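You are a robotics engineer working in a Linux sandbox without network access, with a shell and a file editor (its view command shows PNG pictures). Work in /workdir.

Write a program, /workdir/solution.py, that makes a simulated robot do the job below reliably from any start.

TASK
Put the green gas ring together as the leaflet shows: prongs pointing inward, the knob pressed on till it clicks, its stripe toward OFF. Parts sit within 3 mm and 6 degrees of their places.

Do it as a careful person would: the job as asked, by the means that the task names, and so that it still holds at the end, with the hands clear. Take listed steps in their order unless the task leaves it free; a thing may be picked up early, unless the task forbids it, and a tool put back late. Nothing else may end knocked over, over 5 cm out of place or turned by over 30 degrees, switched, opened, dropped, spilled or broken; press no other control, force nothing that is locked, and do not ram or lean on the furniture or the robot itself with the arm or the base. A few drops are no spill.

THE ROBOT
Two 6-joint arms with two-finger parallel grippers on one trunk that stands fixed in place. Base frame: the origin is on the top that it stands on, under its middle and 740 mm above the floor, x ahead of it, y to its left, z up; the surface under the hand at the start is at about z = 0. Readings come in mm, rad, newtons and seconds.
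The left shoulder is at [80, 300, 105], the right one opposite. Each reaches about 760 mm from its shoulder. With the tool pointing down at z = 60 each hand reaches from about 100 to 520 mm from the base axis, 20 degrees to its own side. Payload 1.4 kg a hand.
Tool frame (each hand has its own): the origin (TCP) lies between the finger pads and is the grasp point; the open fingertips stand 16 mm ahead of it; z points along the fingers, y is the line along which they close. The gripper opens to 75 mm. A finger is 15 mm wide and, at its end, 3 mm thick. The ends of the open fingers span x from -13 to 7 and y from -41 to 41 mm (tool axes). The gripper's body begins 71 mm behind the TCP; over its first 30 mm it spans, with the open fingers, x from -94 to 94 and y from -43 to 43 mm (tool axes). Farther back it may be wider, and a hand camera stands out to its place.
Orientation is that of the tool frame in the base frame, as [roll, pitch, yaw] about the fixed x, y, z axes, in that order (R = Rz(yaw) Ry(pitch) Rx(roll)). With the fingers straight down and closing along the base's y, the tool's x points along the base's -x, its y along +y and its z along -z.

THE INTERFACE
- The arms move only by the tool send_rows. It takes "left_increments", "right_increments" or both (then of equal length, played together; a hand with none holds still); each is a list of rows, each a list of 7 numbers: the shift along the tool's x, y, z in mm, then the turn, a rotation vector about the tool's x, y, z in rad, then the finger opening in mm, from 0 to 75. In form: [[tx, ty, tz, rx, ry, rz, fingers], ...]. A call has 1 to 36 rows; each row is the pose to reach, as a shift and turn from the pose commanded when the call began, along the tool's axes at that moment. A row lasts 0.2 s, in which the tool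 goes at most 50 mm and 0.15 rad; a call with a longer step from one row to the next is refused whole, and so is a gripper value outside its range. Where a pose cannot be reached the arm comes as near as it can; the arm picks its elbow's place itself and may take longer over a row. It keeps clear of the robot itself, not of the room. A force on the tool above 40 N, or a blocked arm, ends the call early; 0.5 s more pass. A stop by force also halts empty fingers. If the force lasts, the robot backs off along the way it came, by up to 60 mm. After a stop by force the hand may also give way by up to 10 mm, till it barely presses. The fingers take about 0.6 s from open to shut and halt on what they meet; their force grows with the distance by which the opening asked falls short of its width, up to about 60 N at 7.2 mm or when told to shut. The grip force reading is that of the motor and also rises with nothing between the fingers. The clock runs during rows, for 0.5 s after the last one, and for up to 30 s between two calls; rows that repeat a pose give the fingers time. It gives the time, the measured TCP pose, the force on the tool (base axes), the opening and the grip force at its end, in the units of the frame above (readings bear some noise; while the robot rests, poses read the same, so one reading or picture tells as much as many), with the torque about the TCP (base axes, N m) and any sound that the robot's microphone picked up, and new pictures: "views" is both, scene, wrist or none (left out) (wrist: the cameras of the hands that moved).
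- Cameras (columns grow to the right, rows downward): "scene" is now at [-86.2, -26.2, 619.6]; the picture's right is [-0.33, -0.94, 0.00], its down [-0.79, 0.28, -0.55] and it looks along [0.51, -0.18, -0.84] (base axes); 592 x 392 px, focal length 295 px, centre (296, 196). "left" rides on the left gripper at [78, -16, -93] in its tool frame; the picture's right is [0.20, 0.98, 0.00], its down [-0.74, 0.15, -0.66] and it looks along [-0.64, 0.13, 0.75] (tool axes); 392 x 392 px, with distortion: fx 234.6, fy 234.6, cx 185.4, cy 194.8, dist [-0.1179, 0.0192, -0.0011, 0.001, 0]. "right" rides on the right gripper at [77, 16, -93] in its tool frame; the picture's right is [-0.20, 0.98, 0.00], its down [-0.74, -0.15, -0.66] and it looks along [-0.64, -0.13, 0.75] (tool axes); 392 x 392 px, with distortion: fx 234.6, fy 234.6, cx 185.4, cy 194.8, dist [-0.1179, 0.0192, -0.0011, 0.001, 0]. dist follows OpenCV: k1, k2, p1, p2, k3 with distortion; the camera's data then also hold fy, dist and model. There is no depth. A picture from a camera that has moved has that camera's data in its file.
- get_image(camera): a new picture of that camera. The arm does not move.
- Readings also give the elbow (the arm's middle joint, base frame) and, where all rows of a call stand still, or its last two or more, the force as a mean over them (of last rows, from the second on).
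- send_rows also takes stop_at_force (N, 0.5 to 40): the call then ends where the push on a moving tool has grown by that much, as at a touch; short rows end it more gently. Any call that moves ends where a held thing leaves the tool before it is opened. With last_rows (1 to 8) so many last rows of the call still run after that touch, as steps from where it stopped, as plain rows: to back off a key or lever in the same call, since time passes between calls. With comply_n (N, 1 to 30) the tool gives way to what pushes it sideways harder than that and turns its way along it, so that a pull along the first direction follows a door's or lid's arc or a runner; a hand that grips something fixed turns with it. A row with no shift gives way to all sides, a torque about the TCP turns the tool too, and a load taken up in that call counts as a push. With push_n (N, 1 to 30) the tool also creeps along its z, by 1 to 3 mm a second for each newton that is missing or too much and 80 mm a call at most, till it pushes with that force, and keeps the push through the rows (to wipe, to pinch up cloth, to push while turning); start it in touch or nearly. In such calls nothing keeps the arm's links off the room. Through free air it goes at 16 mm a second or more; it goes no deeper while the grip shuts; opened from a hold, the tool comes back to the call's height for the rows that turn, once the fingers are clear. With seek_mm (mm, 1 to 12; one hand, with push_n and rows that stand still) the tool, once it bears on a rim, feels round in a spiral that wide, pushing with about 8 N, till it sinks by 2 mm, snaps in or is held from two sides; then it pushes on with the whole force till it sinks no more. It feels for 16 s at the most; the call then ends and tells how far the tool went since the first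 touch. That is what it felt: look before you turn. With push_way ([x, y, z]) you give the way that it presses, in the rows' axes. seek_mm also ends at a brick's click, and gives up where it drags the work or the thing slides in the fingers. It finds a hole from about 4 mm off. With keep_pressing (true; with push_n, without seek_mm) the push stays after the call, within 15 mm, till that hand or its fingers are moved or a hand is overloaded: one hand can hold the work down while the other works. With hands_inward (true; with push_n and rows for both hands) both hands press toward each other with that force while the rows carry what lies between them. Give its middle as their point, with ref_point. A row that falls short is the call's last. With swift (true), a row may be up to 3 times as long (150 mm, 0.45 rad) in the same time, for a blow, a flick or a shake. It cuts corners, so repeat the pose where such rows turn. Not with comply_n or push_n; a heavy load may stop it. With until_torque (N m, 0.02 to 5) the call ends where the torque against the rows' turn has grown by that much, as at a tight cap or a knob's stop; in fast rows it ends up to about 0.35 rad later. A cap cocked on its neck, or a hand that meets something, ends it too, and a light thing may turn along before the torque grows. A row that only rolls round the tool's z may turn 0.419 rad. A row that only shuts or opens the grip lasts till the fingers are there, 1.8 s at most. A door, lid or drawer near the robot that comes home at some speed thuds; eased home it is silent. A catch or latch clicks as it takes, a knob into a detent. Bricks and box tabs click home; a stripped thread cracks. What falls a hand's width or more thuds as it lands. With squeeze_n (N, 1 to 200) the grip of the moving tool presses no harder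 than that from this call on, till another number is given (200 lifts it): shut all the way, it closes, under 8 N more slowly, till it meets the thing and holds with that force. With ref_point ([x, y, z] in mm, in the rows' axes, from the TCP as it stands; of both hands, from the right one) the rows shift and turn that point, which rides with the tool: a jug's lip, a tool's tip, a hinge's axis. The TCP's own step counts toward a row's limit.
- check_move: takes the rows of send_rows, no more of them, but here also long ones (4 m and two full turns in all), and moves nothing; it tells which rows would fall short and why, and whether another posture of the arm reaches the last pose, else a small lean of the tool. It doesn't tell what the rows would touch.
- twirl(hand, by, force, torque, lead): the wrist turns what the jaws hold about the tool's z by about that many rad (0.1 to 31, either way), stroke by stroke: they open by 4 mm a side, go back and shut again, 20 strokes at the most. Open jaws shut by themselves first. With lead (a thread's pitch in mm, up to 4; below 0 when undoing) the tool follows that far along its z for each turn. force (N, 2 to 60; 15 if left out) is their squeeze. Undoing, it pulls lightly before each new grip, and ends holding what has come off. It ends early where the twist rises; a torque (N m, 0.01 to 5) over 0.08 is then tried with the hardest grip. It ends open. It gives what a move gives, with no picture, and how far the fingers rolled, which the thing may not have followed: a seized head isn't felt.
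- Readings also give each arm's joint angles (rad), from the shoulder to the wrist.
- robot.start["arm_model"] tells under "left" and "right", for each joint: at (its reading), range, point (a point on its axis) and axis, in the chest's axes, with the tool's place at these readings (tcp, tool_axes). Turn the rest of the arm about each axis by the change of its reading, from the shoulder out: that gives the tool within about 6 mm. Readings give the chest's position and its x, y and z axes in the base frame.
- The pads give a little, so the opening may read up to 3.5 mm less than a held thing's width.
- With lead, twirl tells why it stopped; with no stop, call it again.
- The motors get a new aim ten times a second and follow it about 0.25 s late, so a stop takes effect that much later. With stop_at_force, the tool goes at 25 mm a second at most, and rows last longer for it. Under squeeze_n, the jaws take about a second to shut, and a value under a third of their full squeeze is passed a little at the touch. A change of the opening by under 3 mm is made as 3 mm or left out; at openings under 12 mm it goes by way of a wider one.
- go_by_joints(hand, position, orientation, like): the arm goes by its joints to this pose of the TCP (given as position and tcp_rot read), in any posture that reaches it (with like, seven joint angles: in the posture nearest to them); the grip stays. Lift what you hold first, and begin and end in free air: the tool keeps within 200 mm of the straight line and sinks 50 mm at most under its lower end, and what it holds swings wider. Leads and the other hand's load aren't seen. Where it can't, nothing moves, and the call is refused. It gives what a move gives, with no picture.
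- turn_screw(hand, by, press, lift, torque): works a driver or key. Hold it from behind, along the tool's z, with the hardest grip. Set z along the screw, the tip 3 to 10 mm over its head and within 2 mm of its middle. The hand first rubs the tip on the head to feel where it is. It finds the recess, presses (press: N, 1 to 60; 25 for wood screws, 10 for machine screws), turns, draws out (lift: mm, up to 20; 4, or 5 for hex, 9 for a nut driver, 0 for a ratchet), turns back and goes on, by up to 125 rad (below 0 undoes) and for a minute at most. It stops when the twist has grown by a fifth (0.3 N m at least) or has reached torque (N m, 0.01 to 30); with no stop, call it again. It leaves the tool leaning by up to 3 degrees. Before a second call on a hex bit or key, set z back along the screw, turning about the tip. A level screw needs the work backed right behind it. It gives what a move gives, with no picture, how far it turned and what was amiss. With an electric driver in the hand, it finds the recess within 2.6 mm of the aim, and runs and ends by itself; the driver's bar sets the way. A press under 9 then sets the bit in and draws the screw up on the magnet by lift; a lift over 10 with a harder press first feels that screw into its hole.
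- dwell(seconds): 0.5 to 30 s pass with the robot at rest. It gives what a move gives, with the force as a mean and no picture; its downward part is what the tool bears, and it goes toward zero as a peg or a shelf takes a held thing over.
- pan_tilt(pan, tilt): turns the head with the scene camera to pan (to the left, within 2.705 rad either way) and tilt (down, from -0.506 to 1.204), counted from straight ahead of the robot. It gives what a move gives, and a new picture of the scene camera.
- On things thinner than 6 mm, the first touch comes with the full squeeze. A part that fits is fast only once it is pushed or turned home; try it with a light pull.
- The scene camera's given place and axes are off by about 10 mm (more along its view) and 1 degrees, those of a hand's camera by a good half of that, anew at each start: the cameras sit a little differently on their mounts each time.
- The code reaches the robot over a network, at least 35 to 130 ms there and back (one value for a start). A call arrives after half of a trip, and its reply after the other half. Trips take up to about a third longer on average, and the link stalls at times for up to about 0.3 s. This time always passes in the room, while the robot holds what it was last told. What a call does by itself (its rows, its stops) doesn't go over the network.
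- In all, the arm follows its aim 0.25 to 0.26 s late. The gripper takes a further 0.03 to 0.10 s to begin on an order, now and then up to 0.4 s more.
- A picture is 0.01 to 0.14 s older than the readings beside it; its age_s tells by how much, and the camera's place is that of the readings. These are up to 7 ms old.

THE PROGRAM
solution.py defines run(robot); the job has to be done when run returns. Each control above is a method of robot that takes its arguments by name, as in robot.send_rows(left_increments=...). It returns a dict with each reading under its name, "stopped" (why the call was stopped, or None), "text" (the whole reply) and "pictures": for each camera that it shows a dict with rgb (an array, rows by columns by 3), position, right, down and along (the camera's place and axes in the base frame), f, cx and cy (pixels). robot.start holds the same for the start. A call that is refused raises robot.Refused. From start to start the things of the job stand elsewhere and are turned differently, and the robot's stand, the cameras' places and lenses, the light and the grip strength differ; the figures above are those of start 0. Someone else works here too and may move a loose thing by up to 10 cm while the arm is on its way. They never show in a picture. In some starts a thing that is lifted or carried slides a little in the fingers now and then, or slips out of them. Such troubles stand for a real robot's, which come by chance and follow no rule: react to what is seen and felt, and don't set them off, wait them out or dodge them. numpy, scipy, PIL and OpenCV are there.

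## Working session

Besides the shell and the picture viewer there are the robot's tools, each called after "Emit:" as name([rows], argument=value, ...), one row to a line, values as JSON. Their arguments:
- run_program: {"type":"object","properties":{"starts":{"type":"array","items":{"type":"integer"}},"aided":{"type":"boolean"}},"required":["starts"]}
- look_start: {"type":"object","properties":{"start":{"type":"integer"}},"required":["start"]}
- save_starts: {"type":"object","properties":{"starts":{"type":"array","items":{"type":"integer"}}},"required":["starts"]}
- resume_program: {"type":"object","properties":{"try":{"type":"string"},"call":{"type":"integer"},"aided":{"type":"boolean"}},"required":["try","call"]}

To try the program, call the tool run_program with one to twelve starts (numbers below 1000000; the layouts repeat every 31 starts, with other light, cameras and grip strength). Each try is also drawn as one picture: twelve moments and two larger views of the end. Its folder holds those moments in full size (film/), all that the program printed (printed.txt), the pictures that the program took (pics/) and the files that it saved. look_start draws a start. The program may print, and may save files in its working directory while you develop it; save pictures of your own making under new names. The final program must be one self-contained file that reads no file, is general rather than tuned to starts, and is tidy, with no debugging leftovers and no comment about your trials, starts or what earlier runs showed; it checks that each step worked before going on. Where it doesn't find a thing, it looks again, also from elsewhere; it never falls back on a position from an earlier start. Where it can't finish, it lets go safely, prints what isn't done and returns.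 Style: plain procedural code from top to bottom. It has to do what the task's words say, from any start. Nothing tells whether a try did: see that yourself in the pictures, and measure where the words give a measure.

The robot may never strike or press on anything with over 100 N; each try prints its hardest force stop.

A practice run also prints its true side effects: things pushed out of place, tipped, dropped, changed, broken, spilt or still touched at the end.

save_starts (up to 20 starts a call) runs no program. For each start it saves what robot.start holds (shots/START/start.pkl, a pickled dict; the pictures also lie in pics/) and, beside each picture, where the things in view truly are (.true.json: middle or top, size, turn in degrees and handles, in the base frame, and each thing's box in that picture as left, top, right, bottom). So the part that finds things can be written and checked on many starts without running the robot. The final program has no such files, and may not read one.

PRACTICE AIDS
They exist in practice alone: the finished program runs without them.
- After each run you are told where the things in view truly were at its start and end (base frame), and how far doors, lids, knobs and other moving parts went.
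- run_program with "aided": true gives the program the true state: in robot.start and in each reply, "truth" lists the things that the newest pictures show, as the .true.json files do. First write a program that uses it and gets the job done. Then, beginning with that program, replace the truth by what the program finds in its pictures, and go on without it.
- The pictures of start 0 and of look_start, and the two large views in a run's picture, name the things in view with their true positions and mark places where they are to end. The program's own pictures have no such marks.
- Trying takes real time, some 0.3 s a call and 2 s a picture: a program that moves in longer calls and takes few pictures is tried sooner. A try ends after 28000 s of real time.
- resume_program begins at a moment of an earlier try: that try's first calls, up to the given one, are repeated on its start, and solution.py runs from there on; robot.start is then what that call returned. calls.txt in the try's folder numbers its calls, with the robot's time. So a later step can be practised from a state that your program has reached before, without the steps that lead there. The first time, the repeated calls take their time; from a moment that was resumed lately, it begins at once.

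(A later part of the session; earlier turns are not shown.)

```bash
cd /workdir; cat src/e_fit.py src/f_belief.py
```

```text
# ---------------------------------------------------------------------------
# Fitting a shape to a picture
# ---------------------------------------------------------------------------

def project(picture, X):
    """Pixels of points given in the camera's frame."""
    z = np.maximum(X[..., 2], 1.0)
    x, y = X[..., 0] / z, X[..., 1] / z
    if "dist" in picture:
        k1, k2, p1, p2, _ = picture["dist"]
        r2 = np.minimum(x * x + y * y, 2.5)
        k = 1 + k1 * r2 + k2 * r2 * r2
        x, y = x * k + 2 * p1 * x * y + p2 * (r2 + 2 * x * x), y * k + p1 * (r2 + 2 * y * y) + 2 * p2 * x * y
    return np.stack([picture["f"] * x + picture["cx"], picture.get("fy", picture["f"]) * y + picture["cy"]], -1)


def sample(image, uv):
    return cv2.remap(image, uv.astype(np.float32), None, cv2.INTER_LINEAR, borderMode=cv2.BORDER_REPLICATE)


def hidden(X, triangles):
    """Which points lie behind a triangle; both in the camera's frame."""
    a, b, c = triangles.astype(np.float32).transpose(1, 0, 2)
    n = unit(np.cross(b - a, c - a))
    depth = (n * a).sum(1)
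    a, b, c, n, depth = (v[depth < 0] for v in (a, b, c, n, depth))
    X = X.astype(np.float32)
    behind = X @ n.T < depth - 0.25
    for p, q in ((a, b), (b, c), (c, a)):
        behind &= X @ np.cross(p, q).T <= 0
    return behind.any(1)


def in_picture(shot, X):
    """Which points (camera frame) fall on free pixels."""
    height, width = shot["free"].shape
    u, v = np.moveaxis(project(shot, X).round().astype(int), -1, 0)
    inside = (X[..., 2] > 30) & (norm(X[..., :2]) < 1.5 * X[..., 2]) & (u > 2) & (v > 2) & (u < width - 3) & (v < height - 3)
    return inside & shot["free"][v.clip(0, height - 1), u.clip(0, width - 1)]


def visible_edges(shot, shape, T, blockers=(), cropped=True):
    """The edge points of a shape at T (camera frame) that show, with their contrast's sign (0: either)."""
    E = shape["edges"]
    X = apply(T, E[:, :3])
    ray = unit(X) @ T[:3, :3]
    left, right = -(E[:, 6:9] * ray).sum(1), -(E[:, 9:12] * ray).sum(1)
    sharp = (E[:, 6:9] * E[:, 9:12]).sum(1) < 0.85
    outline = (left > 0) != (right > 0)
    crease = (left > 0) & (right > 0) & (sharp | (E[:, 12] != E[:, 13]))
    sign = np.where(outline & (E[:, 12] == E[:, 13]), np.sign(left) * E[:, 12], E[:, 12] - E[:, 13])
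    if shape.get("plain"):
        crease &= sign != 0
    index = np.flatnonzero(outline | crease)
    if cropped:
        index = index[in_picture(shot, X[index])]
    index = index[~hidden(X[index], np.concatenate([apply(T, shape["triangles"]), *blockers]))]
    scale = norm(np.cross(E[index, 3:6], ray[index])) * shot["f"] / norm(X[index])
    return {"index": index, "points": E[index, :3], "along": E[index, 3:6], "sign": np.sign(sign[index]),
            "weight": E[index, 14] * np.minimum(scale, 1.5)}


def widened(mask, pixels):
    return cv2.dilate(mask, cv2.getStructuringElement(cv2.MORPH_ELLIPSE, (2 * pixels + 1,) * 2)) > 0


def covered(shot, shape, T, pixels=3):
    """The pixels on and next to a shape at T (camera frame)."""
    mask = np.zeros(shot["rgb"].shape[:2], np.uint8)
    X = apply(T, shape["triangles"])
    for triangle in project(shot, X[(X[..., 2] > 10).all(1)]).round().astype(np.int32):
        cv2.fillConvexPoly(mask, triangle, 1)
    return widened(mask, pixels)


def lined(shot, shape, T, blockers):
    """The pixels next to a shape's edges."""
    mask = np.zeros(shot["rgb"].shape[:2], np.uint8)
    u, v = project(shot, apply(T, visible_edges(shot, shape, T, blockers)["points"])).round().astype(int).T
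    mask[v, u] = 1
    return widened(mask, 3)


def edge_geometry(shot, edges, T):
    """Pixels of the edge points, the unit vectors to their left, and how the pixels move with a twist of T."""
    X = apply(T, edges["points"])
    uv = project(shot, X)
    by_shift = np.stack([(project(shot, X + 0.01 * T[:3, k]) - uv) / 0.01 for k in range(3)], -1)
    by_turn = np.cross(edges["points"][:, None, :], by_shift)
    along = unit((by_shift @ edges["along"][:, :, None])[..., 0])
    return uv, np.c_[along[:, 1], -along[:, 0]], np.concatenate([by_shift, by_turn], -1)


def brightness(shot, shape, blur):
    key = (shape["mix"], blur)
    if key not in shot:
        grey = shot["rgb"].astype(np.float32) @ np.float32(shape["mix"])
        shot[key] = cv2.GaussianBlur(grey, (0, 0), blur)
    return shot[key]


def match_edges(shot, shape, edges, T, reach):
    """For each edge point: how far to its left the picture's edge lies, how clear that is, and the Jacobian."""
    uv, normal, J = edge_geometry(shot, edges, T)
    steps = np.arange(-reach - 1.25, reach + 1.3, 0.5)
    across = uv[:, None] + steps[:, None] * normal[:, None]
    aside = 0.8 * normal[:, None, ::-1] * [1, -1]
    grey = brightness(shot, shape, 0.6)
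    profile = sum(sample(grey, across + k * aside) for k in (-1, 0, 1)) / 3
    slope = (profile[:, 3:] - profile[:, :-3]) / 1.5
    steps = (steps[3:] + steps[:-3]) / 2
    slope = np.where(edges["sign"][:, None] == 0, np.abs(slope), slope * edges["sign"][:, None])
    before, middle, after = slope[:, :-2], slope[:, 1:-1], slope[:, 2:]
    peak = (middle >= before) & (middle > after) & (middle > 0)
    clear = np.where(peak, middle ** 2 / (middle ** 2 + 16), 0)
    merit = clear * np.abs(middle) ** 0.25 * np.exp(-0.5 * (steps[1:-1] / (0.7 * reach)) ** 2)
    best = np.arange(len(uv)), merit.argmax(1)
    fine = 0.25 * (after[best] - before[best]) / np.maximum(2 * middle[best] - before[best] - after[best], 1e-6)
    return steps[1:-1][best[1]] + np.clip(fine, -0.25, 0.25), clear[best], (normal[:, :, None] * J).sum(1)


def refine(shot, shape, edges, T, guess, prior, reaches):
    """Gauss-Newton on the edges. Gives the pose, the picture's information on it, and the share of edges found."""
    for reach in reaches:
        offset, clear, J = match_edges(shot, shape, edges, T, reach)
        known, step = twist_to(T, guess), np.zeros(6)
        for _ in range(4):
            miss = offset - J @ step
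            agree = clear / (1 + (miss / (0.4 * reach)) ** 2) ** 2
            weighted = J.T * (agree * edges["weight"])
            information = weighted @ J
            step = np.linalg.solve(information + prior, weighted @ offset + prior @ known)
        T = nudge(T, step)
    found = clear * np.exp(-0.5 * (miss / 0.7) ** 2)
    return T, information, found @ edges["weight"] / edges["weight"].sum()


def some_edges(edges, count):
    """That many of the edge points, spread by their weight."""
    total = np.cumsum(edges["weight"])
    index = np.searchsorted(total, (np.arange(count) + 0.5) / count * total[-1])
    return {key: value[index] for key, value in edges.items()}


def agreement(shot, shape, blur, uv, normal, sign):
    """For each row of pixels uv: how well the blurred picture has edges there that run as expected, from -1 to 1."""
    key = (shape["mix"], blur, "slopes")
    if key not in shot:
        grey = brightness(shot, shape, blur)
        slopes = np.dstack([cv2.Sobel(grey, -1, 1, 0), cv2.Sobel(grey, -1, 0, 1)]) / 8
        shot[key] = slopes / (norm(slopes)[..., None] + 3.5 / blur) * shot["free"][..., None]
    met = cv2.remap(shot[key], uv.astype(np.float32), None, cv2.INTER_LINEAR)
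    met = met[..., 0] * normal[:, 0].astype(np.float32) + met[..., 1] * normal[:, 1].astype(np.float32)
    return np.where(sign == 0, met * met, met * np.abs(met) * sign.astype(np.float32)).mean(1)


def likely_twists(shot, shape, edges, T, covariance, count):
    """Tries many poses round T on a blurred picture and gives the best unlike ones."""
    rng, edges = np.random.default_rng(0), some_edges(edges, 240)
    uv, normal, J = edge_geometry(shot, edges, T)
    root = np.linalg.cholesky(covariance)
    _, sizes, modes = np.linalg.svd((normal[:, :, None] * J).sum(1) @ root / np.sqrt(len(uv)), full_matrices=False)
    root = root @ modes.T
    to_pixels = (J @ root).reshape(-1, 6).T

    def score(draws, blur):
        pixels = uv + (draws @ to_pixels).reshape(len(draws), -1, 2)
        return agreement(shot, shape, blur, pixels, normal, edges["sign"]) - 0.002 * (draws ** 2).sum(1)

    draws = rng.normal(size=(int(np.clip(np.prod(1 + 1.5 * sizes), 200, 12000)), 6)) * 1.2 * (sizes > 0.4)
    draws[0] = 0
    for blur, keep, jitter in ((1.8, 60, 1.2), (1.4, 30, 0.7), (1.0, 30, 0.4)):
        draws = draws[np.argsort(-score(draws, blur))[:keep]]
        trials = draws[:, None] + rng.normal(size=(len(draws), 24, 6)) * np.minimum(jitter / sizes, 0.4)
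        trials[:, 0] = draws
        draws = trials[np.arange(len(draws)), score(trials.reshape(-1, 6), blur).reshape(-1, 24).argmax(1)]
    chosen = []
    for draw in draws[np.argsort(-score(draws, 1.0))]:
        if all(norm((draw - taken) * sizes) > 1.2 for taken in chosen):
            chosen.append(draw)
    return [root @ draw for draw in chosen[:count]]


def locate(shot, shape, guess, covariance, blockers=(), tries=5):
    """Finds a shape near a guessed pose (camera frame). None if too little of it would show."""
    shot, edges = dict(shot), visible_edges(shot, shape, guess, blockers)
    if edges["weight"].sum() < 8:
        return None
    prior, best = np.linalg.inv(covariance), None
    for twist in likely_twists(shot, shape, edges, guess, covariance, tries):
        T = nudge(guess, twist)
        for reaches in ((3, 2), (2, 1.5, 1.5)):
            edges = visible_edges(shot, shape, T, blockers)
            if edges["weight"].sum() < 8:
                break
            T, information, share = refine(shot, shape, edges, T, guess, prior, reaches)
        else:
            off = twist_to(guess, T)
            merit = share - 0.003 * off @ prior @ off
            if best is None or merit > best["merit"]:
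                best = {"pose": T, "information": information, "share": share, "merit": merit,
                        "amount": edges["weight"].sum()}
    return best


def scan(shot, camera, shape, centre, radius, yaws, step):
    """Tries a shape all over the table within a radius. Gives (agreement, pose) for the best places, apart from each other."""
    shot, view, size = dict(shot), inv(camera), min(np.ptp(shape["triangles"].reshape(-1, 3), axis=0)[:2])
    line = np.arange(-radius, radius, step)
    places = level(np.stack(np.meshgrid(line, line), -1).reshape(-1, 2) + centre[:2], 0)
    places = places[(norm((places - centre)[:, :2]) < radius) & in_picture(shot, apply(view, places + 10 * UP))]
    cells = (places[:, :2] // (0.25 * camera[2, 3])) @ [1, 1000]
    found = []
    for cell in np.unique(cells):
        members = places[cells == cell]
        middle = members.mean(0)
        shifts = ((members - middle) @ view[:3, :3].T).astype(np.float32)
        blur = max(0.8, round(1.2 * step * shot["f"] / norm(apply(view, middle))) / 2)
        for yaw in yaws:
            T = view @ pose(middle, rz(yaw))
            edges = some_edges(visible_edges(shot, shape, T, cropped=False), 100)
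            uv = project(shot, apply(T, edges["points"]).astype(np.float32) + shifts[:, None])
            score = agreement(shot, shape, blur, uv, edge_geometry(shot, edges, T)[1], edges["sign"])
            found += [(score[i], pose(members[i], rz(yaw))) for i in np.argsort(-score)[:12]]
    best = []
    for score, T in sorted(found, key=lambda f: -f[0]):
        if len(best) < 4 and all(norm((T - U)[:3, 3]) > 0.6 * size for _, U in best):
            best.append((score, T))
    return best


# ---------------------------------------------------------------------------
# What the pictures have taught: one Kalman filter for the joints' offsets, the cameras'
# mounts, and the x, y and yaw of the stove and of the loose thing that is being looked at
# ---------------------------------------------------------------------------

OFFSETS = {"left": slice(0, 6), "right": slice(12, 18)}
MOUNT = {"left": slice(6, 12), "right": slice(18, 24)}
STOVE, LOOSE = slice(24, 27), slice(27, 30)
DRAWN_MOUNT = {hand: pose([77.6, -16 * s, -93.4], rz(-11.71 * DEG * s) @ ry(-41.03 * DEG) @ rz(np.pi / 2))
               for hand, s in SIDE.items()}
PICTURE_NOISE = spread(1.2, 1.0, 1.1, 0.28, 0.28, 0.28)

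belief = {}


def begin_belief():
    arm = np.r_[np.array([1.3, 0.5, 0.5, 1.6, 1.6, 3.0]) * DEG, 3.5, 3.5, 6, [0.35 * DEG] * 3]
    belief["mean"], belief["covariance"] = np.zeros(30), np.diag(np.r_[arm, arm, np.ones(6)] ** 2)


def suppose(slot, T, mm, degrees):
    """Forgets where a thing was and takes it to be about at T."""
    belief["mean"][slot] = T[0, 3], T[1, 3], yaw_of(T)
    P = belief["covariance"]
    P[slot], P[:, slot] = 0, 0
    P[slot, slot] = np.diag([mm, mm, degrees * DEG]) ** 2


def flat(x, y, yaw=0.0):
    return pose([x, y, 0], rz(yaw))


def place_of(slot):
    return flat(*belief["mean"][slot])


def mount(hand, mean=None):
    return nudge(DRAWN_MOUNT[hand], (belief["mean"] if mean is None else mean)[MOUNT[hand]])


def true_tool(hand, q, mean=None):
    return forward(hand, q + (belief["mean"] if mean is None else mean)[OFFSETS[hand]])


def joints_for(hand, T):
    """The readings at which the tool truly is at T."""
    return inverse(hand, T) - belief["mean"][OFFSETS[hand]]


def camera_of(shot, mean=None):
    return true_tool(shot["hand"], shot["joints"], mean) @ mount(shot["hand"], mean)


def sight(shot, shape, expected, noise, enough):
    """Fits a shape whose pose in the camera's frame is expected(mean), give or take the noise, and learns from it."""
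    mean, P = belief["mean"], belief["covariance"]
    guess = expected(mean)
    H = np.array([twist_to(guess, expected(mean + 1e-4 * e)) / 1e-4 for e in np.eye(len(mean))]).T
    C = H @ P @ H.T + noise
    fit = locate(shot, shape, guess, C)
    if fit is None or fit["merit"] < enough:
        return None
    belief["mean"] = mean + P @ H.T @ np.linalg.solve(C, twist_to(guess, fit["pose"]))
    gain = fit["information"] @ np.linalg.inv(np.eye(6) + C @ fit["information"])
    P = P - P @ H.T @ gain @ H @ P
    belief["covariance"] = (P + P.T) / 2
    return fit


def sight_fingers(shot):
    return sight(dict(shot, free=above_gripper()), fingers_shape(shot["opening"]),
                 lambda mean: inv(mount(shot["hand"], mean)), spread(0.2, 0.2, 0.2, 0.05, 0.05, 0.05), 0.45)


def sight_standing(shot, slot, shape, enough):
    """Fits a thing that stands on the table."""
    def expected(mean):
        return inv(camera_of(shot, mean)) @ flat(*mean[slot])

    A = adjoint(inv(expected(belief["mean"])))
    return sight(shot, shape, expected, A @ PICTURE_NOISE @ A.T, enough)


def above_gripper():
    free = np.ones((392, 392), bool)
    free[292:] = False
    return free


def beside_fingers(shot):
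    """The pixels of a hand's picture that the gripper leaves free."""
    return above_gripper() & ~covered(shot, fingers_shape(shot["opening"]), inv(mount(shot["hand"])))
```

```bash
cd /workdir; cat src/g_room.py src/h_move.py
```

```text
# ---------------------------------------------------------------------------
# What the arms must keep clear of: boxes by name
# ---------------------------------------------------------------------------

obstacles = {}


def box(T, low, high):
    return inv(T @ pose(np.add(low, high) / 2)), np.subtract(high, low) / 2


def bounds(shape):
    corners = shape["triangles"].reshape(-1, 3)
    return corners.min(0), corners.max(0)


def begin_room():
    obstacles.clear()
    obstacles["table"] = box(np.eye(4), [-2000, -2000, -100], [2000, 2000, 0])
    obstacles["mast"] = box(pose([-30, 0, 0]), [-90, -50, 0], [50, 50, 700])
    for hand in SIDE:
        obstacles[hand] = box(flat(*foot(hand)[:2]), [-36, -40, 0], [36, 40, 140])


def gripper_balls(hand, opening):
    """The gripper's body, the camera on its stalk and the fingers but for their tips, as rows of x, y, z and radius."""
    balls = [(x, y, z, 2) for x in np.linspace(-92, 10, 5) for y in np.linspace(-43, 43, 5) for z in (-73, -101)]
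    balls += [(85, -18 * SIDE[hand], -103, 22), (45, -12 * SIDE[hand], -130, 20), (-CRANK, 0, -125, 45)]
    for z, front, back, outer, _ in FINGER[:3]:
        for s in (-1, 1):
            balls += [(front, s * (opening / 2 + outer), z, 0), ((front + back) / 2, s * (opening + outer) / 2, z, 2),
                      (back, s * (opening / 2 + 3), z, 2)]
    return np.array(balls)


def tip_balls(opening):
    return np.array([(0, s * (opening / 2 + 1), 12, 5) for s in (-1, 1)])


def shape_balls(shape, T):
    points = apply(T, shape["edges"][::max(1, len(shape["edges"]) // 60), :3])
    return np.c_[points, np.zeros(len(points))]


def gaps(points, radii, boxes):
    """How far the nearest of these balls is from each box."""
    frames, halves = np.array([b[0] for b in boxes]), np.array([b[1] for b in boxes])
    outside = np.abs(points @ frames[:, :3, :3].transpose(0, 2, 1) + frames[:, None, :3, 3]) - halves[:, None]
    return (norm(np.maximum(outside, 0)) + np.minimum(outside.max(2), 0) - radii).min(1)


def arm_gaps(hand, q, balls, boxes):
    """The gaps of the forearm, the wrist and of balls that ride with the tool, at these readings."""
    (_, elbow, wrist, roller), T = links(hand, q + belief["mean"][OFFSETS[hand]])
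    points = np.vstack([apply(T, balls[:, :3]), np.linspace(elbow, wrist, 5), roller])
    return gaps(points, np.r_[balls[:, 3], [45] * 6], boxes)


def fold_gap(hand, q, opening):
    """How far the gripper is from where the robot would stop it for its own upper arm and pedestal."""
    (shoulder, elbow, _, _), T = links(hand, q)
    balls = np.array([(82, -19 * SIDE[hand], -119, 39), (-43, 0, -156, 54), (-26, 0, -80, 66)]
                     + [(x, s * (opening / 2 + y), z, r) for s in (-1, 1)
                        for x, y, z, r in ((1, 16, -60, 36), (-43, -10, -63, 62), (-1, 1, -6, 35))])
    points, along = apply(T, balls[:, :3]), unit(elbow - shoulder)
    nearest = shoulder + np.clip((points - shoulder) @ along, 0, UPPER_ARM)[:, None] * along
    return min((norm(points - nearest) - balls[:, 3]).min() - 22, gaps(points, balls[:, 3], PEDESTAL[hand]).min())


PEDESTAL = {hand: [box(flat(*foot(hand)[:2]), [-x, -y, 0], [x, y, z]) for x, y, z in ((14, 80, 54), (17, 17, 135))]
            for hand in SIDE}
# ---------------------------------------------------------------------------
# Moving
# ---------------------------------------------------------------------------

now = {}


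class Setback(Exception):
    """A step did not go as it should."""


def reading(hand, name):
    return now["reading"][f"{hand}_{name}"]


def measured(hand):
    return pose(reading(hand, "position"), Rotation.from_euler("xyz", reading(hand, "tcp_rot")).as_matrix())


def joints(hand):
    return inverse(hand, measured(hand))


def tool(hand):
    return true_tool(hand, joints(hand))


def aim_for(hand, T):
    """The reading at which the tool truly is at T."""
    return forward(hand, joints_for(hand, T))


def take_aim(hand):
    """Makes the commanded pose a known one: that where the tool is."""
    now["aim"][hand] = measured(hand)
    now["reading"] = now["robot"].go_by_joints(hand=hand, position=list(map(float, reading(hand, "position"))),
                                               orientation=list(map(float, reading(hand, "tcp_rot"))))


def rows_to(hand, aims):
    rows, last = [], np.zeros(3)
    for T in aims:
        twist = twist_to(now["aim"][hand], T)
        last = min(twist[3:], twist[3:] - 2 * np.pi * unit(twist[3:]), key=lambda turn: norm(turn - last))
        rows.append([*map(float, twist[:3]), *map(float, last), now["opening"][hand]])
    return {f"{hand}_increments": rows}


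def in_reach(hand, aims):
    """Asks the robot whether it can go through these poses without meeting itself."""
    some = [aims[int(i)] for i in np.linspace(0, len(aims) - 1, min(len(aims), 36)).round()]
    try:
        now["why"] = now["robot"].check_move(**rows_to(hand, some))["text"]
        return "every row is in reach" in now["why"]
    except now["robot"].Refused as e:
        now["why"] = str(e)
        return False


def send(hand, aims, **options):
    """Plays poses as rows. Gives the reason if the robot stopped early."""
    while aims:
        count = next((i for i, T in enumerate(aims[:36]) if norm(twist_to(now["aim"][hand], T)[3:]) > 2), 36)
        part, aims = aims[:count], aims[count:]
        now["reading"] = now["robot"].send_rows(**rows_to(hand, part), **options)
        now["aim"][hand] = part[-1]
        stopped = now["reading"]["stopped"]
        if stopped or "push_n" in options or "out of reach" in now["reading"]["text"]:
            take_aim(hand)
            return stopped
    return None


def move(hand, aims, **options):
    stopped = send(hand, aims, **options)
    if stopped:
        raise Setback(f"the {hand} arm was stopped: {stopped}")


def line(A, B, mm=12.0):
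    twist = twist_to(A, B)
    count = int(max(norm(twist[:3]) / mm, norm(twist[3:]) / 0.08)) + 1
    return [nudge(A, twist * (i + 1) / count) for i in range(count)]


def set_fingers(hand, opening):
    now["opening"][hand] = float(opening)
    move(hand, [now["aim"][hand]] * 4)


def joint_steps(hand, postures, mm=30.0):
    """Postures along straight lines in joint space, near enough together to be rows."""
    steps = [postures[0]]
    for a, b in zip(postures, postures[1:]):
        tools = [forward(hand, q) for q in np.linspace(a, b, 7)]
        twists = np.array([twist_to(A, B) for A, B in zip(tools, tools[1:])])
        count = int(6 * max(norm(twists[:, :3]).max() / mm, norm(twists[:, 3:]).max() / 0.125)) + 1
        steps += list(np.linspace(a, b, count + 1)[1:])
    return steps


def raised(hand, q, mm):
    """The tool that much higher: straight up, or swung up from the shoulder where the wrist cannot follow."""
    T = forward(hand, q)
    higher = inverse(hand, pose(mm * UP) @ T)
    return higher if leeway(higher) > 0.03 else q - np.array([0, mm / max(norm((T[:3, 3] - foot(hand))[:2]), 200), 0, 0, 0, 0])


def high_posture(turn, roll=0.0):
    return np.array([turn, -0.1, 1.6, 1.3, np.pi / 2, roll])


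def travel_boxes():
    """The obstacles, the layer in which loose things lie, and the back of the table where leaflets stand."""
    return [*obstacles.values(), box(np.eye(4), [-2000, -2000, -100], [2000, 2000, 45]),
            box(pose([450, 0, 0], ry(LEAFLET_LEAN)), [0, -2000, -200], [400, 2000, 300])]


def span(hand):
    return max(reading(hand, "gripper_width"), now["opening"][hand])


def carried_balls(hand):
    balls = [gripper_balls(hand, span(hand)), tip_balls(span(hand))]
    if hand in now["held"]:
        balls.append(shape_balls(now["held"][hand]["shape"], now["held"][hand]["pose"]))
    return np.vstack(balls)


def ways(hand, goal):
    """Ways to a posture that keep 20 mm from everything, or gain that gap as they leave their ends; short ones first."""
    start, balls, boxes = inverse(hand, now["aim"][hand]), carried_balls(hand), travel_boxes()

    def detours(q):
        return [[], [raised(hand, q, 40)], [raised(hand, q, 90)], [raised(hand, q, 40), high_posture(q[0], q[5])],
                [raised(hand, q, 40), high_posture(0.6 * q[0], q[5])], [raised(hand, q, 60), high_posture(q[0])]]

    candidates = [[start, *out, *back[::-1], goal] for out in detours(start) for back in detours(goal)]
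    for postures in sorted(candidates, key=lambda c: (np.abs(np.diff(c, axis=0)) @ [1, 1, 1, 0.5, 0.5, 0.3]).sum()):
        if any(leeway(q) < 0.01 for q in postures[1:]):
            continue
        steps = joint_steps(hand, postures)
        aims = [forward(hand, q) for q in steps]
        gone = np.r_[0, np.cumsum(norm(np.diff([T[:3, 3] for T in aims], axis=0)))][:, None]
        found = np.array([np.r_[arm_gaps(hand, q, balls, boxes), fold_gap(hand, q, span(hand)) + 20] for q in steps])
        if (found + 2 > np.minimum(20, np.minimum(found[0] + 0.15 * gone, found[-1] + 0.15 * (gone[-1] - gone)))).all():
            yield aims[1:]


def can_stand(hand, *poses):
    """Asks the robot whether the tool could come down through these poses."""
    postures = [joints_for(hand, T) for T in poses]
    start = inverse(hand, now["aim"][hand])
    steps = joint_steps(hand, [start, high_posture(start[0], start[5]), high_posture(postures[0][0], postures[0][5]), *postures])
    return in_reach(hand, [forward(hand, q) for q in steps])


def travel(hand, goal, then=()):
    """Goes to a posture, if there is a way and the poses that are to follow are in reach too."""
    for aims, _ in zip(ways(hand, goal), range(3)):
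        if in_reach(hand, aims) and (not then or in_reach(hand, aims[::3] + aims[-1:] + list(then))):
            move(hand, line(now["aim"][hand], aims[0], 15)[:-1] + aims + aims[-1:])
            return True
    return False


def park(hand):
    return travel(hand, high_posture(-0.9))


def snap(hand):
    shot = dict(now["robot"].get_image(camera=hand)["pictures"][hand], hand=hand, joints=joints(hand),
                opening=reading(hand, "gripper_width"))
    return dict(shot, free=beside_fingers(shot))


def viewpoints(hand, point, distance, seed=0):
    """Postures from which the hand's camera has a point in its clear upper half, good ones first."""
    rng = np.random.default_rng(seed)
    balls, boxes, rated = carried_balls(hand), travel_boxes(), []
    for _ in range(400):
        lean, far = rng.uniform(-0.5, 0.5), distance * rng.uniform(0.9, 1.6)
        R = rot([*rng.normal(0, 0.15, 2), 0]) @ rz(rng.uniform(-np.pi, np.pi)) @ ry(lean) @ DOWN
        q = joints_for(hand, pose(point - R @ apply(mount(hand), far * unit(np.array([0, -0.33, 1]))), R))
        if leeway(q) > 0.06 and arm_gaps(hand, q, balls, boxes)[:-1].min() > 25 and fold_gap(hand, q, span(hand)) > 10:
            rated.append((far / distance + 0.5 * max(-lean, 0), q))
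    return [q for _, q in sorted(rated, key=lambda r: r[0])]
```

```bash
cd /workdir; cat src/j_plan.py src/k_hand.py
```

```text
# ---------------------------------------------------------------------------
# The kit, and the choice of hand, grip and halfway stops
# ---------------------------------------------------------------------------

END_COST = 12
PRONG_THICKNESS = 6
TILTS = (0, 8, 16, 23, 29, 34, 39, -10, -19, -27, -34)


def grips(tips, width, opening, turns=(0,), tilts=TILTS, x=0, cost=0, frame=np.eye(4)):
    """Tool poses in a part's frame: the fingertips that high, the tool tilted about the line along which they close."""
    return [dict(pose=frame @ pose([x, 0, tips + 6 * np.cos(tilt) + 7 * abs(np.sin(tilt))], rz(turn) @ ry(-tilt) @ DOWN)
                 @ pose([0, 0, -10]), width=width, opening=opening, cost=cost + 3 * tilt ** 2)
            for turn in np.multiply(turns, DEG) for tilt in np.multiply(tilts, DEG)]


def kind(shape, grips, clear, entry, seats, round=True):
    """clear: the rise that frees the open fingers; entry: how deep the part goes into its seat."""
    return dict(shape=shape, grips=grips, clear=clear, entry=entry, seats=seats, round=round)


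KINDS = {
    "dish": kind(dish_shape(), grips(0, 3, 26, (0, 180), frame=pose([0, 60.6, 6], rx(-14 * DEG))), 24, 17,
                 [pose([0, 0, 56.8])]),
    "head": kind(head_shape(), grips(11.5, 54, 74) + grips(11.5, 54, 64, cost=1), 28, 12.5, [pose([0, 0, 61.5])]),
    "ring": kind(ring_shape(), grips(3, 54, 74) + grips(3, 54, 64, cost=1), 22, 6, [pose([0, 0, 86.5])]),
    "cap": kind(cap_shape(), grips(6.5, 57, 75) + grips(6.5, 57, 66, cost=1), 21, 6.7, [pose([0, 0, 93.7])]),
    "prong": kind(prong_shape(), grips(46, PRONG_THICKNESS, 24, (0, 180), TILTS + (46, 53), x=1)
                  + grips(50, 62, 75, (90, -90), x=20.1, cost=END_COST), 30, 14,
                  [T @ pose([0, 0, 56.5], rz(np.pi)) for T in SOCKETS], False),
    "knob": kind(knob_shape(), grips(11, 10.6, 32, (0, 180)) + grips(14, 10.6, 32, (0, 180), (45, 49))
                 + grips(1.5, 34.4, 52, range(0, 360, 20), TILTS + (44,), cost=2.5), 30, 8.5, [pose([SPINDLE_X, 0, 59.5])], False),
}
BASES = {"stove": stove_shape(), "rack": rack_shape()}

things = {}


def note(name, T, on=None):
    """Records where a thing is: T is in the frame of the stove or rack that it is on, else in the base frame."""
    things[name] = dict(pose=T, on=on)
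    for each in [name] + [n for n in things if things[n]["on"] == name]:
        low, high = bounds(shape_of(each))
        pad = [0, 5, 0] if each.startswith("prong") else 0
        obstacles[each] = box(where(each), low - pad, high + pad)


def forget(name):
    things.pop(name, None)
    obstacles.pop(name, None)


def kind_of(name):
    return KINDS[name.split()[0]]


def shape_of(name):
    return BASES[name] if name in BASES else kind_of(name)["shape"]


def in_room(site):
    return where(site["on"]) @ site["pose"] if site["on"] else site["pose"]


def where(name):
    return in_room(things[name])


def loaded(base):
    """The shape of the stove or rack with all that is on it."""
    return joined([BASES[base]] + [moved(shape_of(n), t["pose"]) for n, t in things.items() if t["on"] == base],
                  mix=BASES[base]["mix"])


def rise_at(name, site):
    return max(kind_of(name)["clear"], kind_of(name)["entry"] + 10 if site["on"] else 0)


def stances(hand, name, site, grips, caution=1.0):
    """For each grip, the (cost, turn of the part) pairs with which the hand can take or leave a part at a site."""
    T, rise = in_room(site), pose(rise_at(name, site) * UP)
    boxes = [b for n, b in obstacles.items() if n != name]
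    beside = [b for n, b in obstacles.items() if n not in (name, "table", site["on"])
              and not (site["on"] and n in things and things[n]["on"] == site["on"])]
    turns = np.arange(0, 360, 12) * DEG if kind_of(name)["round"] else [0.0]
    if name == "dish" and site["on"]:
        turns = [turn for turn in turns if abs(wrap(4 * turn)) < 100 * DEG]
    result, least = [], 0.005 + 0.035 * caution
    for grip in grips:
        balls, tips = gripper_balls(hand, grip["opening"]), tip_balls(grip["opening"])
        result.append([])
        for turn in turns:
            hold = T @ pose(R=rz(turn)) @ grip["pose"]
            q = joints_for(hand, hold)
            if leeway(q) < least or leeway(above := joints_for(hand, rise @ hold)) < least:
                continue
            fold = min(fold_gap(hand, q, grip["opening"]), fold_gap(hand, above, grip["opening"])) + 9 - 6 * caution
            gap = min(arm_gaps(hand, q, balls, boxes).min(), gaps(apply(hold, tips[:, :3]), tips[:, 3], beside).min())
            if gap > 1 + 3 * caution and fold > 1:
                result[-1].append((0.06 / min(leeway(q), leeway(above)) + 8 / gap + 20 / fold + 0.05 * q[5] ** 2, turn))
        result[-1].sort()
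    return result


def legs(name, source, target):
    """The ways to carry a part between two sites, each given by its stances for both hands; cheap ones first."""
    found = [dict(cost=5 + cost + leaves[0][0] + grip["cost"], hand=hand, grip=grip, turn=turn, last_turn=leaves[0][1])
             for hand in SIDE for grip, takes, leaves in zip(kind_of(name)["grips"], source[hand], target[hand])
             if leaves for cost, turn in takes]
    return sorted(found, key=lambda leg: leg["cost"])


def all_stances(name, site):
    return {hand: stances(hand, name, site, kind_of(name)["grips"]) for hand in SIDE}


def least_cost(name, source, target):
    return min([leg["cost"] for leg in legs(name, source, target)[:1]] + [np.inf])


def free_sites(name, base, seats):
    taken = [t["pose"] for n, t in things.items() if t["on"] == base and n.split()[0] == name.split()[0]]
    return [dict(pose=T, on=base) for T in seats if all(norm((T - U)[:3, 3]) > 20 for U in taken)]


def free_seats(name):
    return free_sites(name, "stove", kind_of(name)["seats"])


def halfway_sites(name, goal):
    """Where a part can be set down to be taken again with another hand or grip."""
    if name.startswith("prong"):
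        return free_seats(name) + free_sites(name, "rack", SLOTS)
    radius = bounds(shape_of(name))[1][0]
    boxes = [b for n, b in obstacles.items() if n not in (name, "table")]
    middle = (where(name)[:3, 3] + in_room(goal)[:3, 3]) / 2
    spots = [np.array([x, y, 10.0]) for x in range(140, 441, 30) for y in range(-520, 800, 30)]
    spots = [p for p in spots if gaps(p[None], radius + 30, boxes).min() > 0 and looks_free(p, radius + 25)]
    chosen = []
    for p in sorted(spots, key=lambda p: norm(p - middle)):
        if all(norm(p - c) > 80 for c in chosen) and len(chosen) < 8:
            chosen.append(p)
    yaws = [0] if kind_of(name)["round"] else np.arange(0, 360, 60) * DEG
    return [dict(pose=flat(p[0], p[1], yaw), on=None) for p in chosen for yaw in yaws]


def plan(name, goal):
    """The next site for a part on its way to a goal, and the legs that lead there."""
    source, target = all_stances(name, things[name]), all_stances(name, goal)
    if least_cost(name, source, target) < 13:
        return goal, legs(name, source, target)
    sites = [goal] + halfway_sites(name, goal)
    options = [target] + [all_stances(name, site) for site in sites[1:]]
    first = [least_cost(name, source, option) for option in options]
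    last = [0] + [least_cost(name, option, target) for option in options[1:]]
    if np.isinf(np.add(first, last)).all():
        last = [min(least_cost(name, option, then) + rest for then, rest in zip(options, last) if rest < np.inf)
                if cost < np.inf else cost for option, cost in zip(options, first)]
    best = np.argmin(np.add(first, last))
    return sites[best], legs(name, source, options[best]) if first[best] + last[best] < np.inf else []


def next_prong(names):
    """The free socket that is hardest to serve, and the prong that gets there most easily."""
    sources = {name: all_stances(name, things[name]) for name in names}
    choices = []
    for seat in free_seats("prong"):
        target = all_stances(names[0], seat)
        cost, _, name = min((least_cost(n, source, target), least_cost(n, source, source), n) for n, source in sources.items())
        choices.append((cost, name, seat))
    return max(choices, key=lambda choice: choice[0])[1:]


# ---------------------------------------------------------------------------
# Taking a part and putting it down, by what the hand's camera shows
# ---------------------------------------------------------------------------

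SHIVER = np.array([0.6, 1.3, -1.3, 1.1, 1.1, 1.1]) * DEG


def settle(hand, T, mm=0.8, point=(0, 0, 0)):
    """Brings a point of the tool to its place at T. A dying shiver undoes the joints' friction; their sag is aimed off."""
    goal = joints_for(hand, T)
    for _ in range(4):
        q = np.clip(goal + now["sag"][hand], LOWEST, HIGHEST)
        shiver = SHIVER * np.minimum(1, np.minimum(q - LOWEST, HIGHEST - q) / np.abs(SHIVER))
        shiver *= np.clip(fold_gap(hand, q, span(hand)) / 15, 0.4, 1)
        aims = [forward(hand, q + a * (-1) ** i * shiver) for i, a in enumerate(np.r_[np.linspace(0.9, 0.1, 14), 0, 0])]
        move(hand, line(now["aim"][hand], aims[-1]) + aims)
        now["sag"][hand] = np.clip(now["sag"][hand] + 0.5 * (goal - joints(hand)), -1.2 * DEG, 1.2 * DEG)
        miss = apply(T, point) - apply(tool(hand), point)
        trace("     settle", miss, now["sag"][hand] / DEG * [1, 1, 1, DEG, DEG, DEG], leeway(q))
        if norm(miss * [1, 1, 0.4]) < mm:
            break


def slide(hand, shift, mm=4.0):
    """Shifts the tool in a straight line from where it is aimed."""
    T = true_tool(hand, inverse(hand, now["aim"][hand]))
    aims = [aim_for(hand, U) for U in line(T, pose(shift) @ T, mm)]
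    move(hand, aims + aims[-1:])


def see_base(shot, base):
    """Where the stove or the rack is, as this picture shows it."""
    slot, held = STOVE if base == "stove" else LOOSE, now["held"].get(shot["hand"])
    if base == "rack":
        suppose(LOOSE, where("rack"), 6, 2.5)
    if held:
        shot = dict(shot, free=shot["free"] & ~covered(shot, held["shape"], inv(mount(shot["hand"])) @ held["pose"]))
    fit = sight_standing(shot, slot, loaded(base), 0.27)
    if fit is None:
        raise Setback(f"lost sight of the {base}")
    note(base, place_of(slot))
    return camera_of(shot) @ fit["pose"]


def see_thing(shot, name, mm):
    """Where a part is, as this picture shows it, if it is within about mm of where it was."""
    site = things[name]
    if site["on"]:
        return see_base(shot, site["on"]) @ site["pose"]
    suppose(LOOSE, site["pose"], mm, 0.1 if kind_of(name)["round"] else min(2 * mm, 15))
    fit = sight_standing(shot, LOOSE, shape_of(name), 0.42)
    if fit is None:
        raise Setback(f"lost sight of the {name}")
    note(name, place_of(LOOSE))
    return camera_of(shot) @ fit["pose"]


def feel_held(hand):
    held = now["held"][hand]
    if abs(reading(hand, "gripper_width") + 1 - held["grip"]["width"]) > 3:
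        raise Setback(f"the {held['name']} is not between the fingers")


def see_held(shot, base=None):
    """Updates where the part sits in the hand, and gives the pose of the stove or rack under it.

    The part counts as having slid only if that explains the picture much better.
    """
    hand = shot["hand"]
    feel_held(hand)
    held, T, blockers = now["held"][hand], np.eye(4), []
    guess = inv(mount(hand)) @ held["pose"]
    if base:
        T = see_base(shot, base)
        behind, shape = inv(camera_of(shot)) @ T, loaded(base)
        shot = dict(shot, free=shot["free"] & ~lined(shot, shape, behind, [apply(guess, held["shape"]["triangles"])]))
        blockers = [apply(behind, shape["triangles"])]
    doubt, wide = held["doubt"] + in_fingers(held, 0.15, 0.15), held["doubt"] + in_fingers(held, 4, 6)
    fit, slid = (locate(shot, held["shape"], guess, covariance, blockers) for covariance in (doubt, wide))
    trace("   held", held["name"], *[f["share"] if f else None for f in (fit, slid)])
    margin = 0.12 if held["grip"]["width"] == PRONG_THICKNESS else 0.02
    if slid and slid["merit"] > max(0.45, fit["share"] + margin if fit else 0):
        trace("SLID", held["name"], twist_to(guess, slid["pose"]))
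        fit, doubt = slid, wide
    if fit and fit["merit"] > 0.35:
        held.update(pose=mount(hand) @ fit["pose"], doubt=np.linalg.inv(np.linalg.inv(doubt) + 0.5 * fit["information"]))
    return T


def in_fingers(held, mm, degrees):
    """The covariance of a held part's pose, which the pads leave free mainly within their plane."""
    A = adjoint(inv(held["pose"]))
    across, twist = min(mm, 0.6), min(degrees, 2.5 if held["name"] == "dish" else 1.0)
    return A @ spread(mm, across, mm, twist, degrees, twist) @ A.T


def approach(name, site, choices):
    """Goes to look at a part from above the first of these legs' grips that the robot finds in reach."""
    for leg in choices[:60]:
        hand, grip = leg["hand"], leg["grip"]
        park(other(hand))
        set_fingers(hand, grip["opening"])
        hold, leave = (in_room(s) @ pose(R=rz(turn)) @ grip["pose"]
                       for s, turn in ((things[name], leg["turn"]), (site, leg["last_turn"])))
        near = pose(rise_at(name, things[name]) * UP) @ hold
        inward = pose(4 * unit((foot(hand) - hold[:3, 3]) * [1, 1, 0]) - 2 * UP)
        if (can_stand(hand, pose(rise_at(name, site) * UP) @ leave, leave)
                and travel(hand, raised(hand, joints_for(hand, near), 35), [aim_for(hand, T) for T in (near, inward @ hold)])):
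            return leg
    raise Setback(f"no way to take the {name}")


def take(name, leg):
    hand, grip = leg["hand"], pose(R=rz(leg["turn"])) @ leg["grip"]["pose"]
    rise = rise_at(name, things[name]) * UP
    T = where(name)
    for _ in range(4):
        settle(hand, pose(rise) @ T @ grip, 0.8)
        T = see_thing(snap(hand), name, 3)
        miss = twist_to(pose(rise) @ T @ grip, tool(hand))
        if norm(miss[:2]) < 1.2 and norm(miss[3:]) < 1.2 * DEG:
            break
    for _ in range(3):
        shift = (T @ grip)[:3, 3] - tool(hand)[:3, 3]
        if abs(shift[2]) > 0.6:
            slide(hand, shift * [0, 0, 1])
    T = see_thing(snap(hand), name, 1.5)
    off = twist_to(tool(hand), T @ grip)
    trace("grip", name, off)
    set_fingers(hand, 0)
    inside = nudge(np.eye(4), off * [1, 0, 1, 0, 1, name == "knob" and leg["grip"]["width"] > 20]) @ inv(grip)
    held = now["held"][hand] = dict(name=name, shape=shape_of(name), grip=leg["grip"], pose=inside)
    held["doubt"] = in_fingers(held, *((0.5, 0.4) if leg["grip"]["width"] == PRONG_THICKNESS else (1.2, 1.5)))
    feel_held(hand)
    base = things[name]["on"]
    forget(name)
    slide(hand, rise + 3 * UP)
    see_held(snap(hand), base)


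def carry(hand, site):
    """Brings the held part over a site and gives its place there, turned as suits the arm."""
    held = now["held"][hand]
    name, grip = held["name"], dict(held["grip"], pose=inv(held["pose"]))
    for _, turn in stances(hand, name, site, [grip], 0)[0][:8]:
        seat = site["pose"] @ pose(R=rz(turn))
        hold = in_room(dict(site, pose=seat)) @ grip["pose"]
        near = pose(rise_at(name, site) * UP) @ hold
        if travel(hand, raised(hand, joints_for(hand, near), 25), [aim_for(hand, T) for T in (near, hold)]):
            return dict(site, pose=seat)
    raise Setback(f"no way to carry the {name}")


def see_miss(hand, site):
    """The site's pose and how far the held part is from it, as a new picture shows them."""
    seat = see_held(snap(hand), site["on"]) @ site["pose"]
    return seat, twist_to(seat, tool(hand) @ now["held"][hand]["pose"])


def line_up(hand, site):
    """Holds the part just over its place."""
    held = now["held"][hand]
    low = (kind_of(held["name"])["entry"] if site["on"] else 3) + 4.5
    for _ in range(7):
        seat, miss = see_miss(hand, site)
        trace("align", held["name"], miss)
        if low - 3.5 < miss[2] < low + 3 and norm(miss[:2]) < 0.7 and norm(miss[3:5]) < 0.9 * DEG:
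            break
        if miss[2] > low + 22 or norm(miss[:2]) > 5:
            settle(hand, pose((low + 12) * UP) @ seat @ inv(held["pose"]), 3, held["pose"][:3, 3])
        else:
            settle(hand, pose(low * UP) @ seat @ inv(held["pose"]), 0.6, held["pose"][:3, 3])


def press(hand, force, **options):
    """Lowers the tool till it pushes straight down with that force."""
    T = tool(hand)
    way = twist_to(aim_for(hand, T), aim_for(hand, pose(-UP) @ T))[:3]
    now["reading"] = now["robot"].send_rows(**rows_to(hand, [now["aim"][hand]] * (3 if options else 12)), push_n=force,
                                            push_way=list(map(float, way)), **options)
    trace("press", now["reading"]["text"].split("\n"))
    take_aim(hand)


def let_go(hand, site):
    held = now["held"].pop(hand)
    set_fingers(hand, min(held["grip"]["opening"], held["grip"]["width"] + (14 if held["grip"]["width"] < 60 else 7)))
    note(held["name"], site["pose"], site["on"])
    slide(hand, (kind_of(held["name"])["clear"] + 2) * UP)


def put(hand, site):
    held = now["held"][hand]
    name = held["name"]
    site, entry = carry(hand, site), kind_of(name)["entry"]
    for _ in range(4):
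        line_up(hand, site)
        if site["on"]:
            press(hand, 28 if name == "knob" else 6, seek_mm=3)
        else:
            press(hand, 2)
        held["doubt"] = held["doubt"] + in_fingers(held, 0.5, 0.7)
        _, miss = see_miss(hand, site)
        trace("after", name, miss)
        if not site["on"] or (miss[2] < 0.45 * entry + 0.5 and norm(miss[:2]) < 5 and norm(miss[3:5]) < 5 * DEG):
            return let_go(hand, site)
        slide(hand, (entry + 8 - miss[2]) * UP)
    raise Setback(f"the {name} does not go into its place")
```

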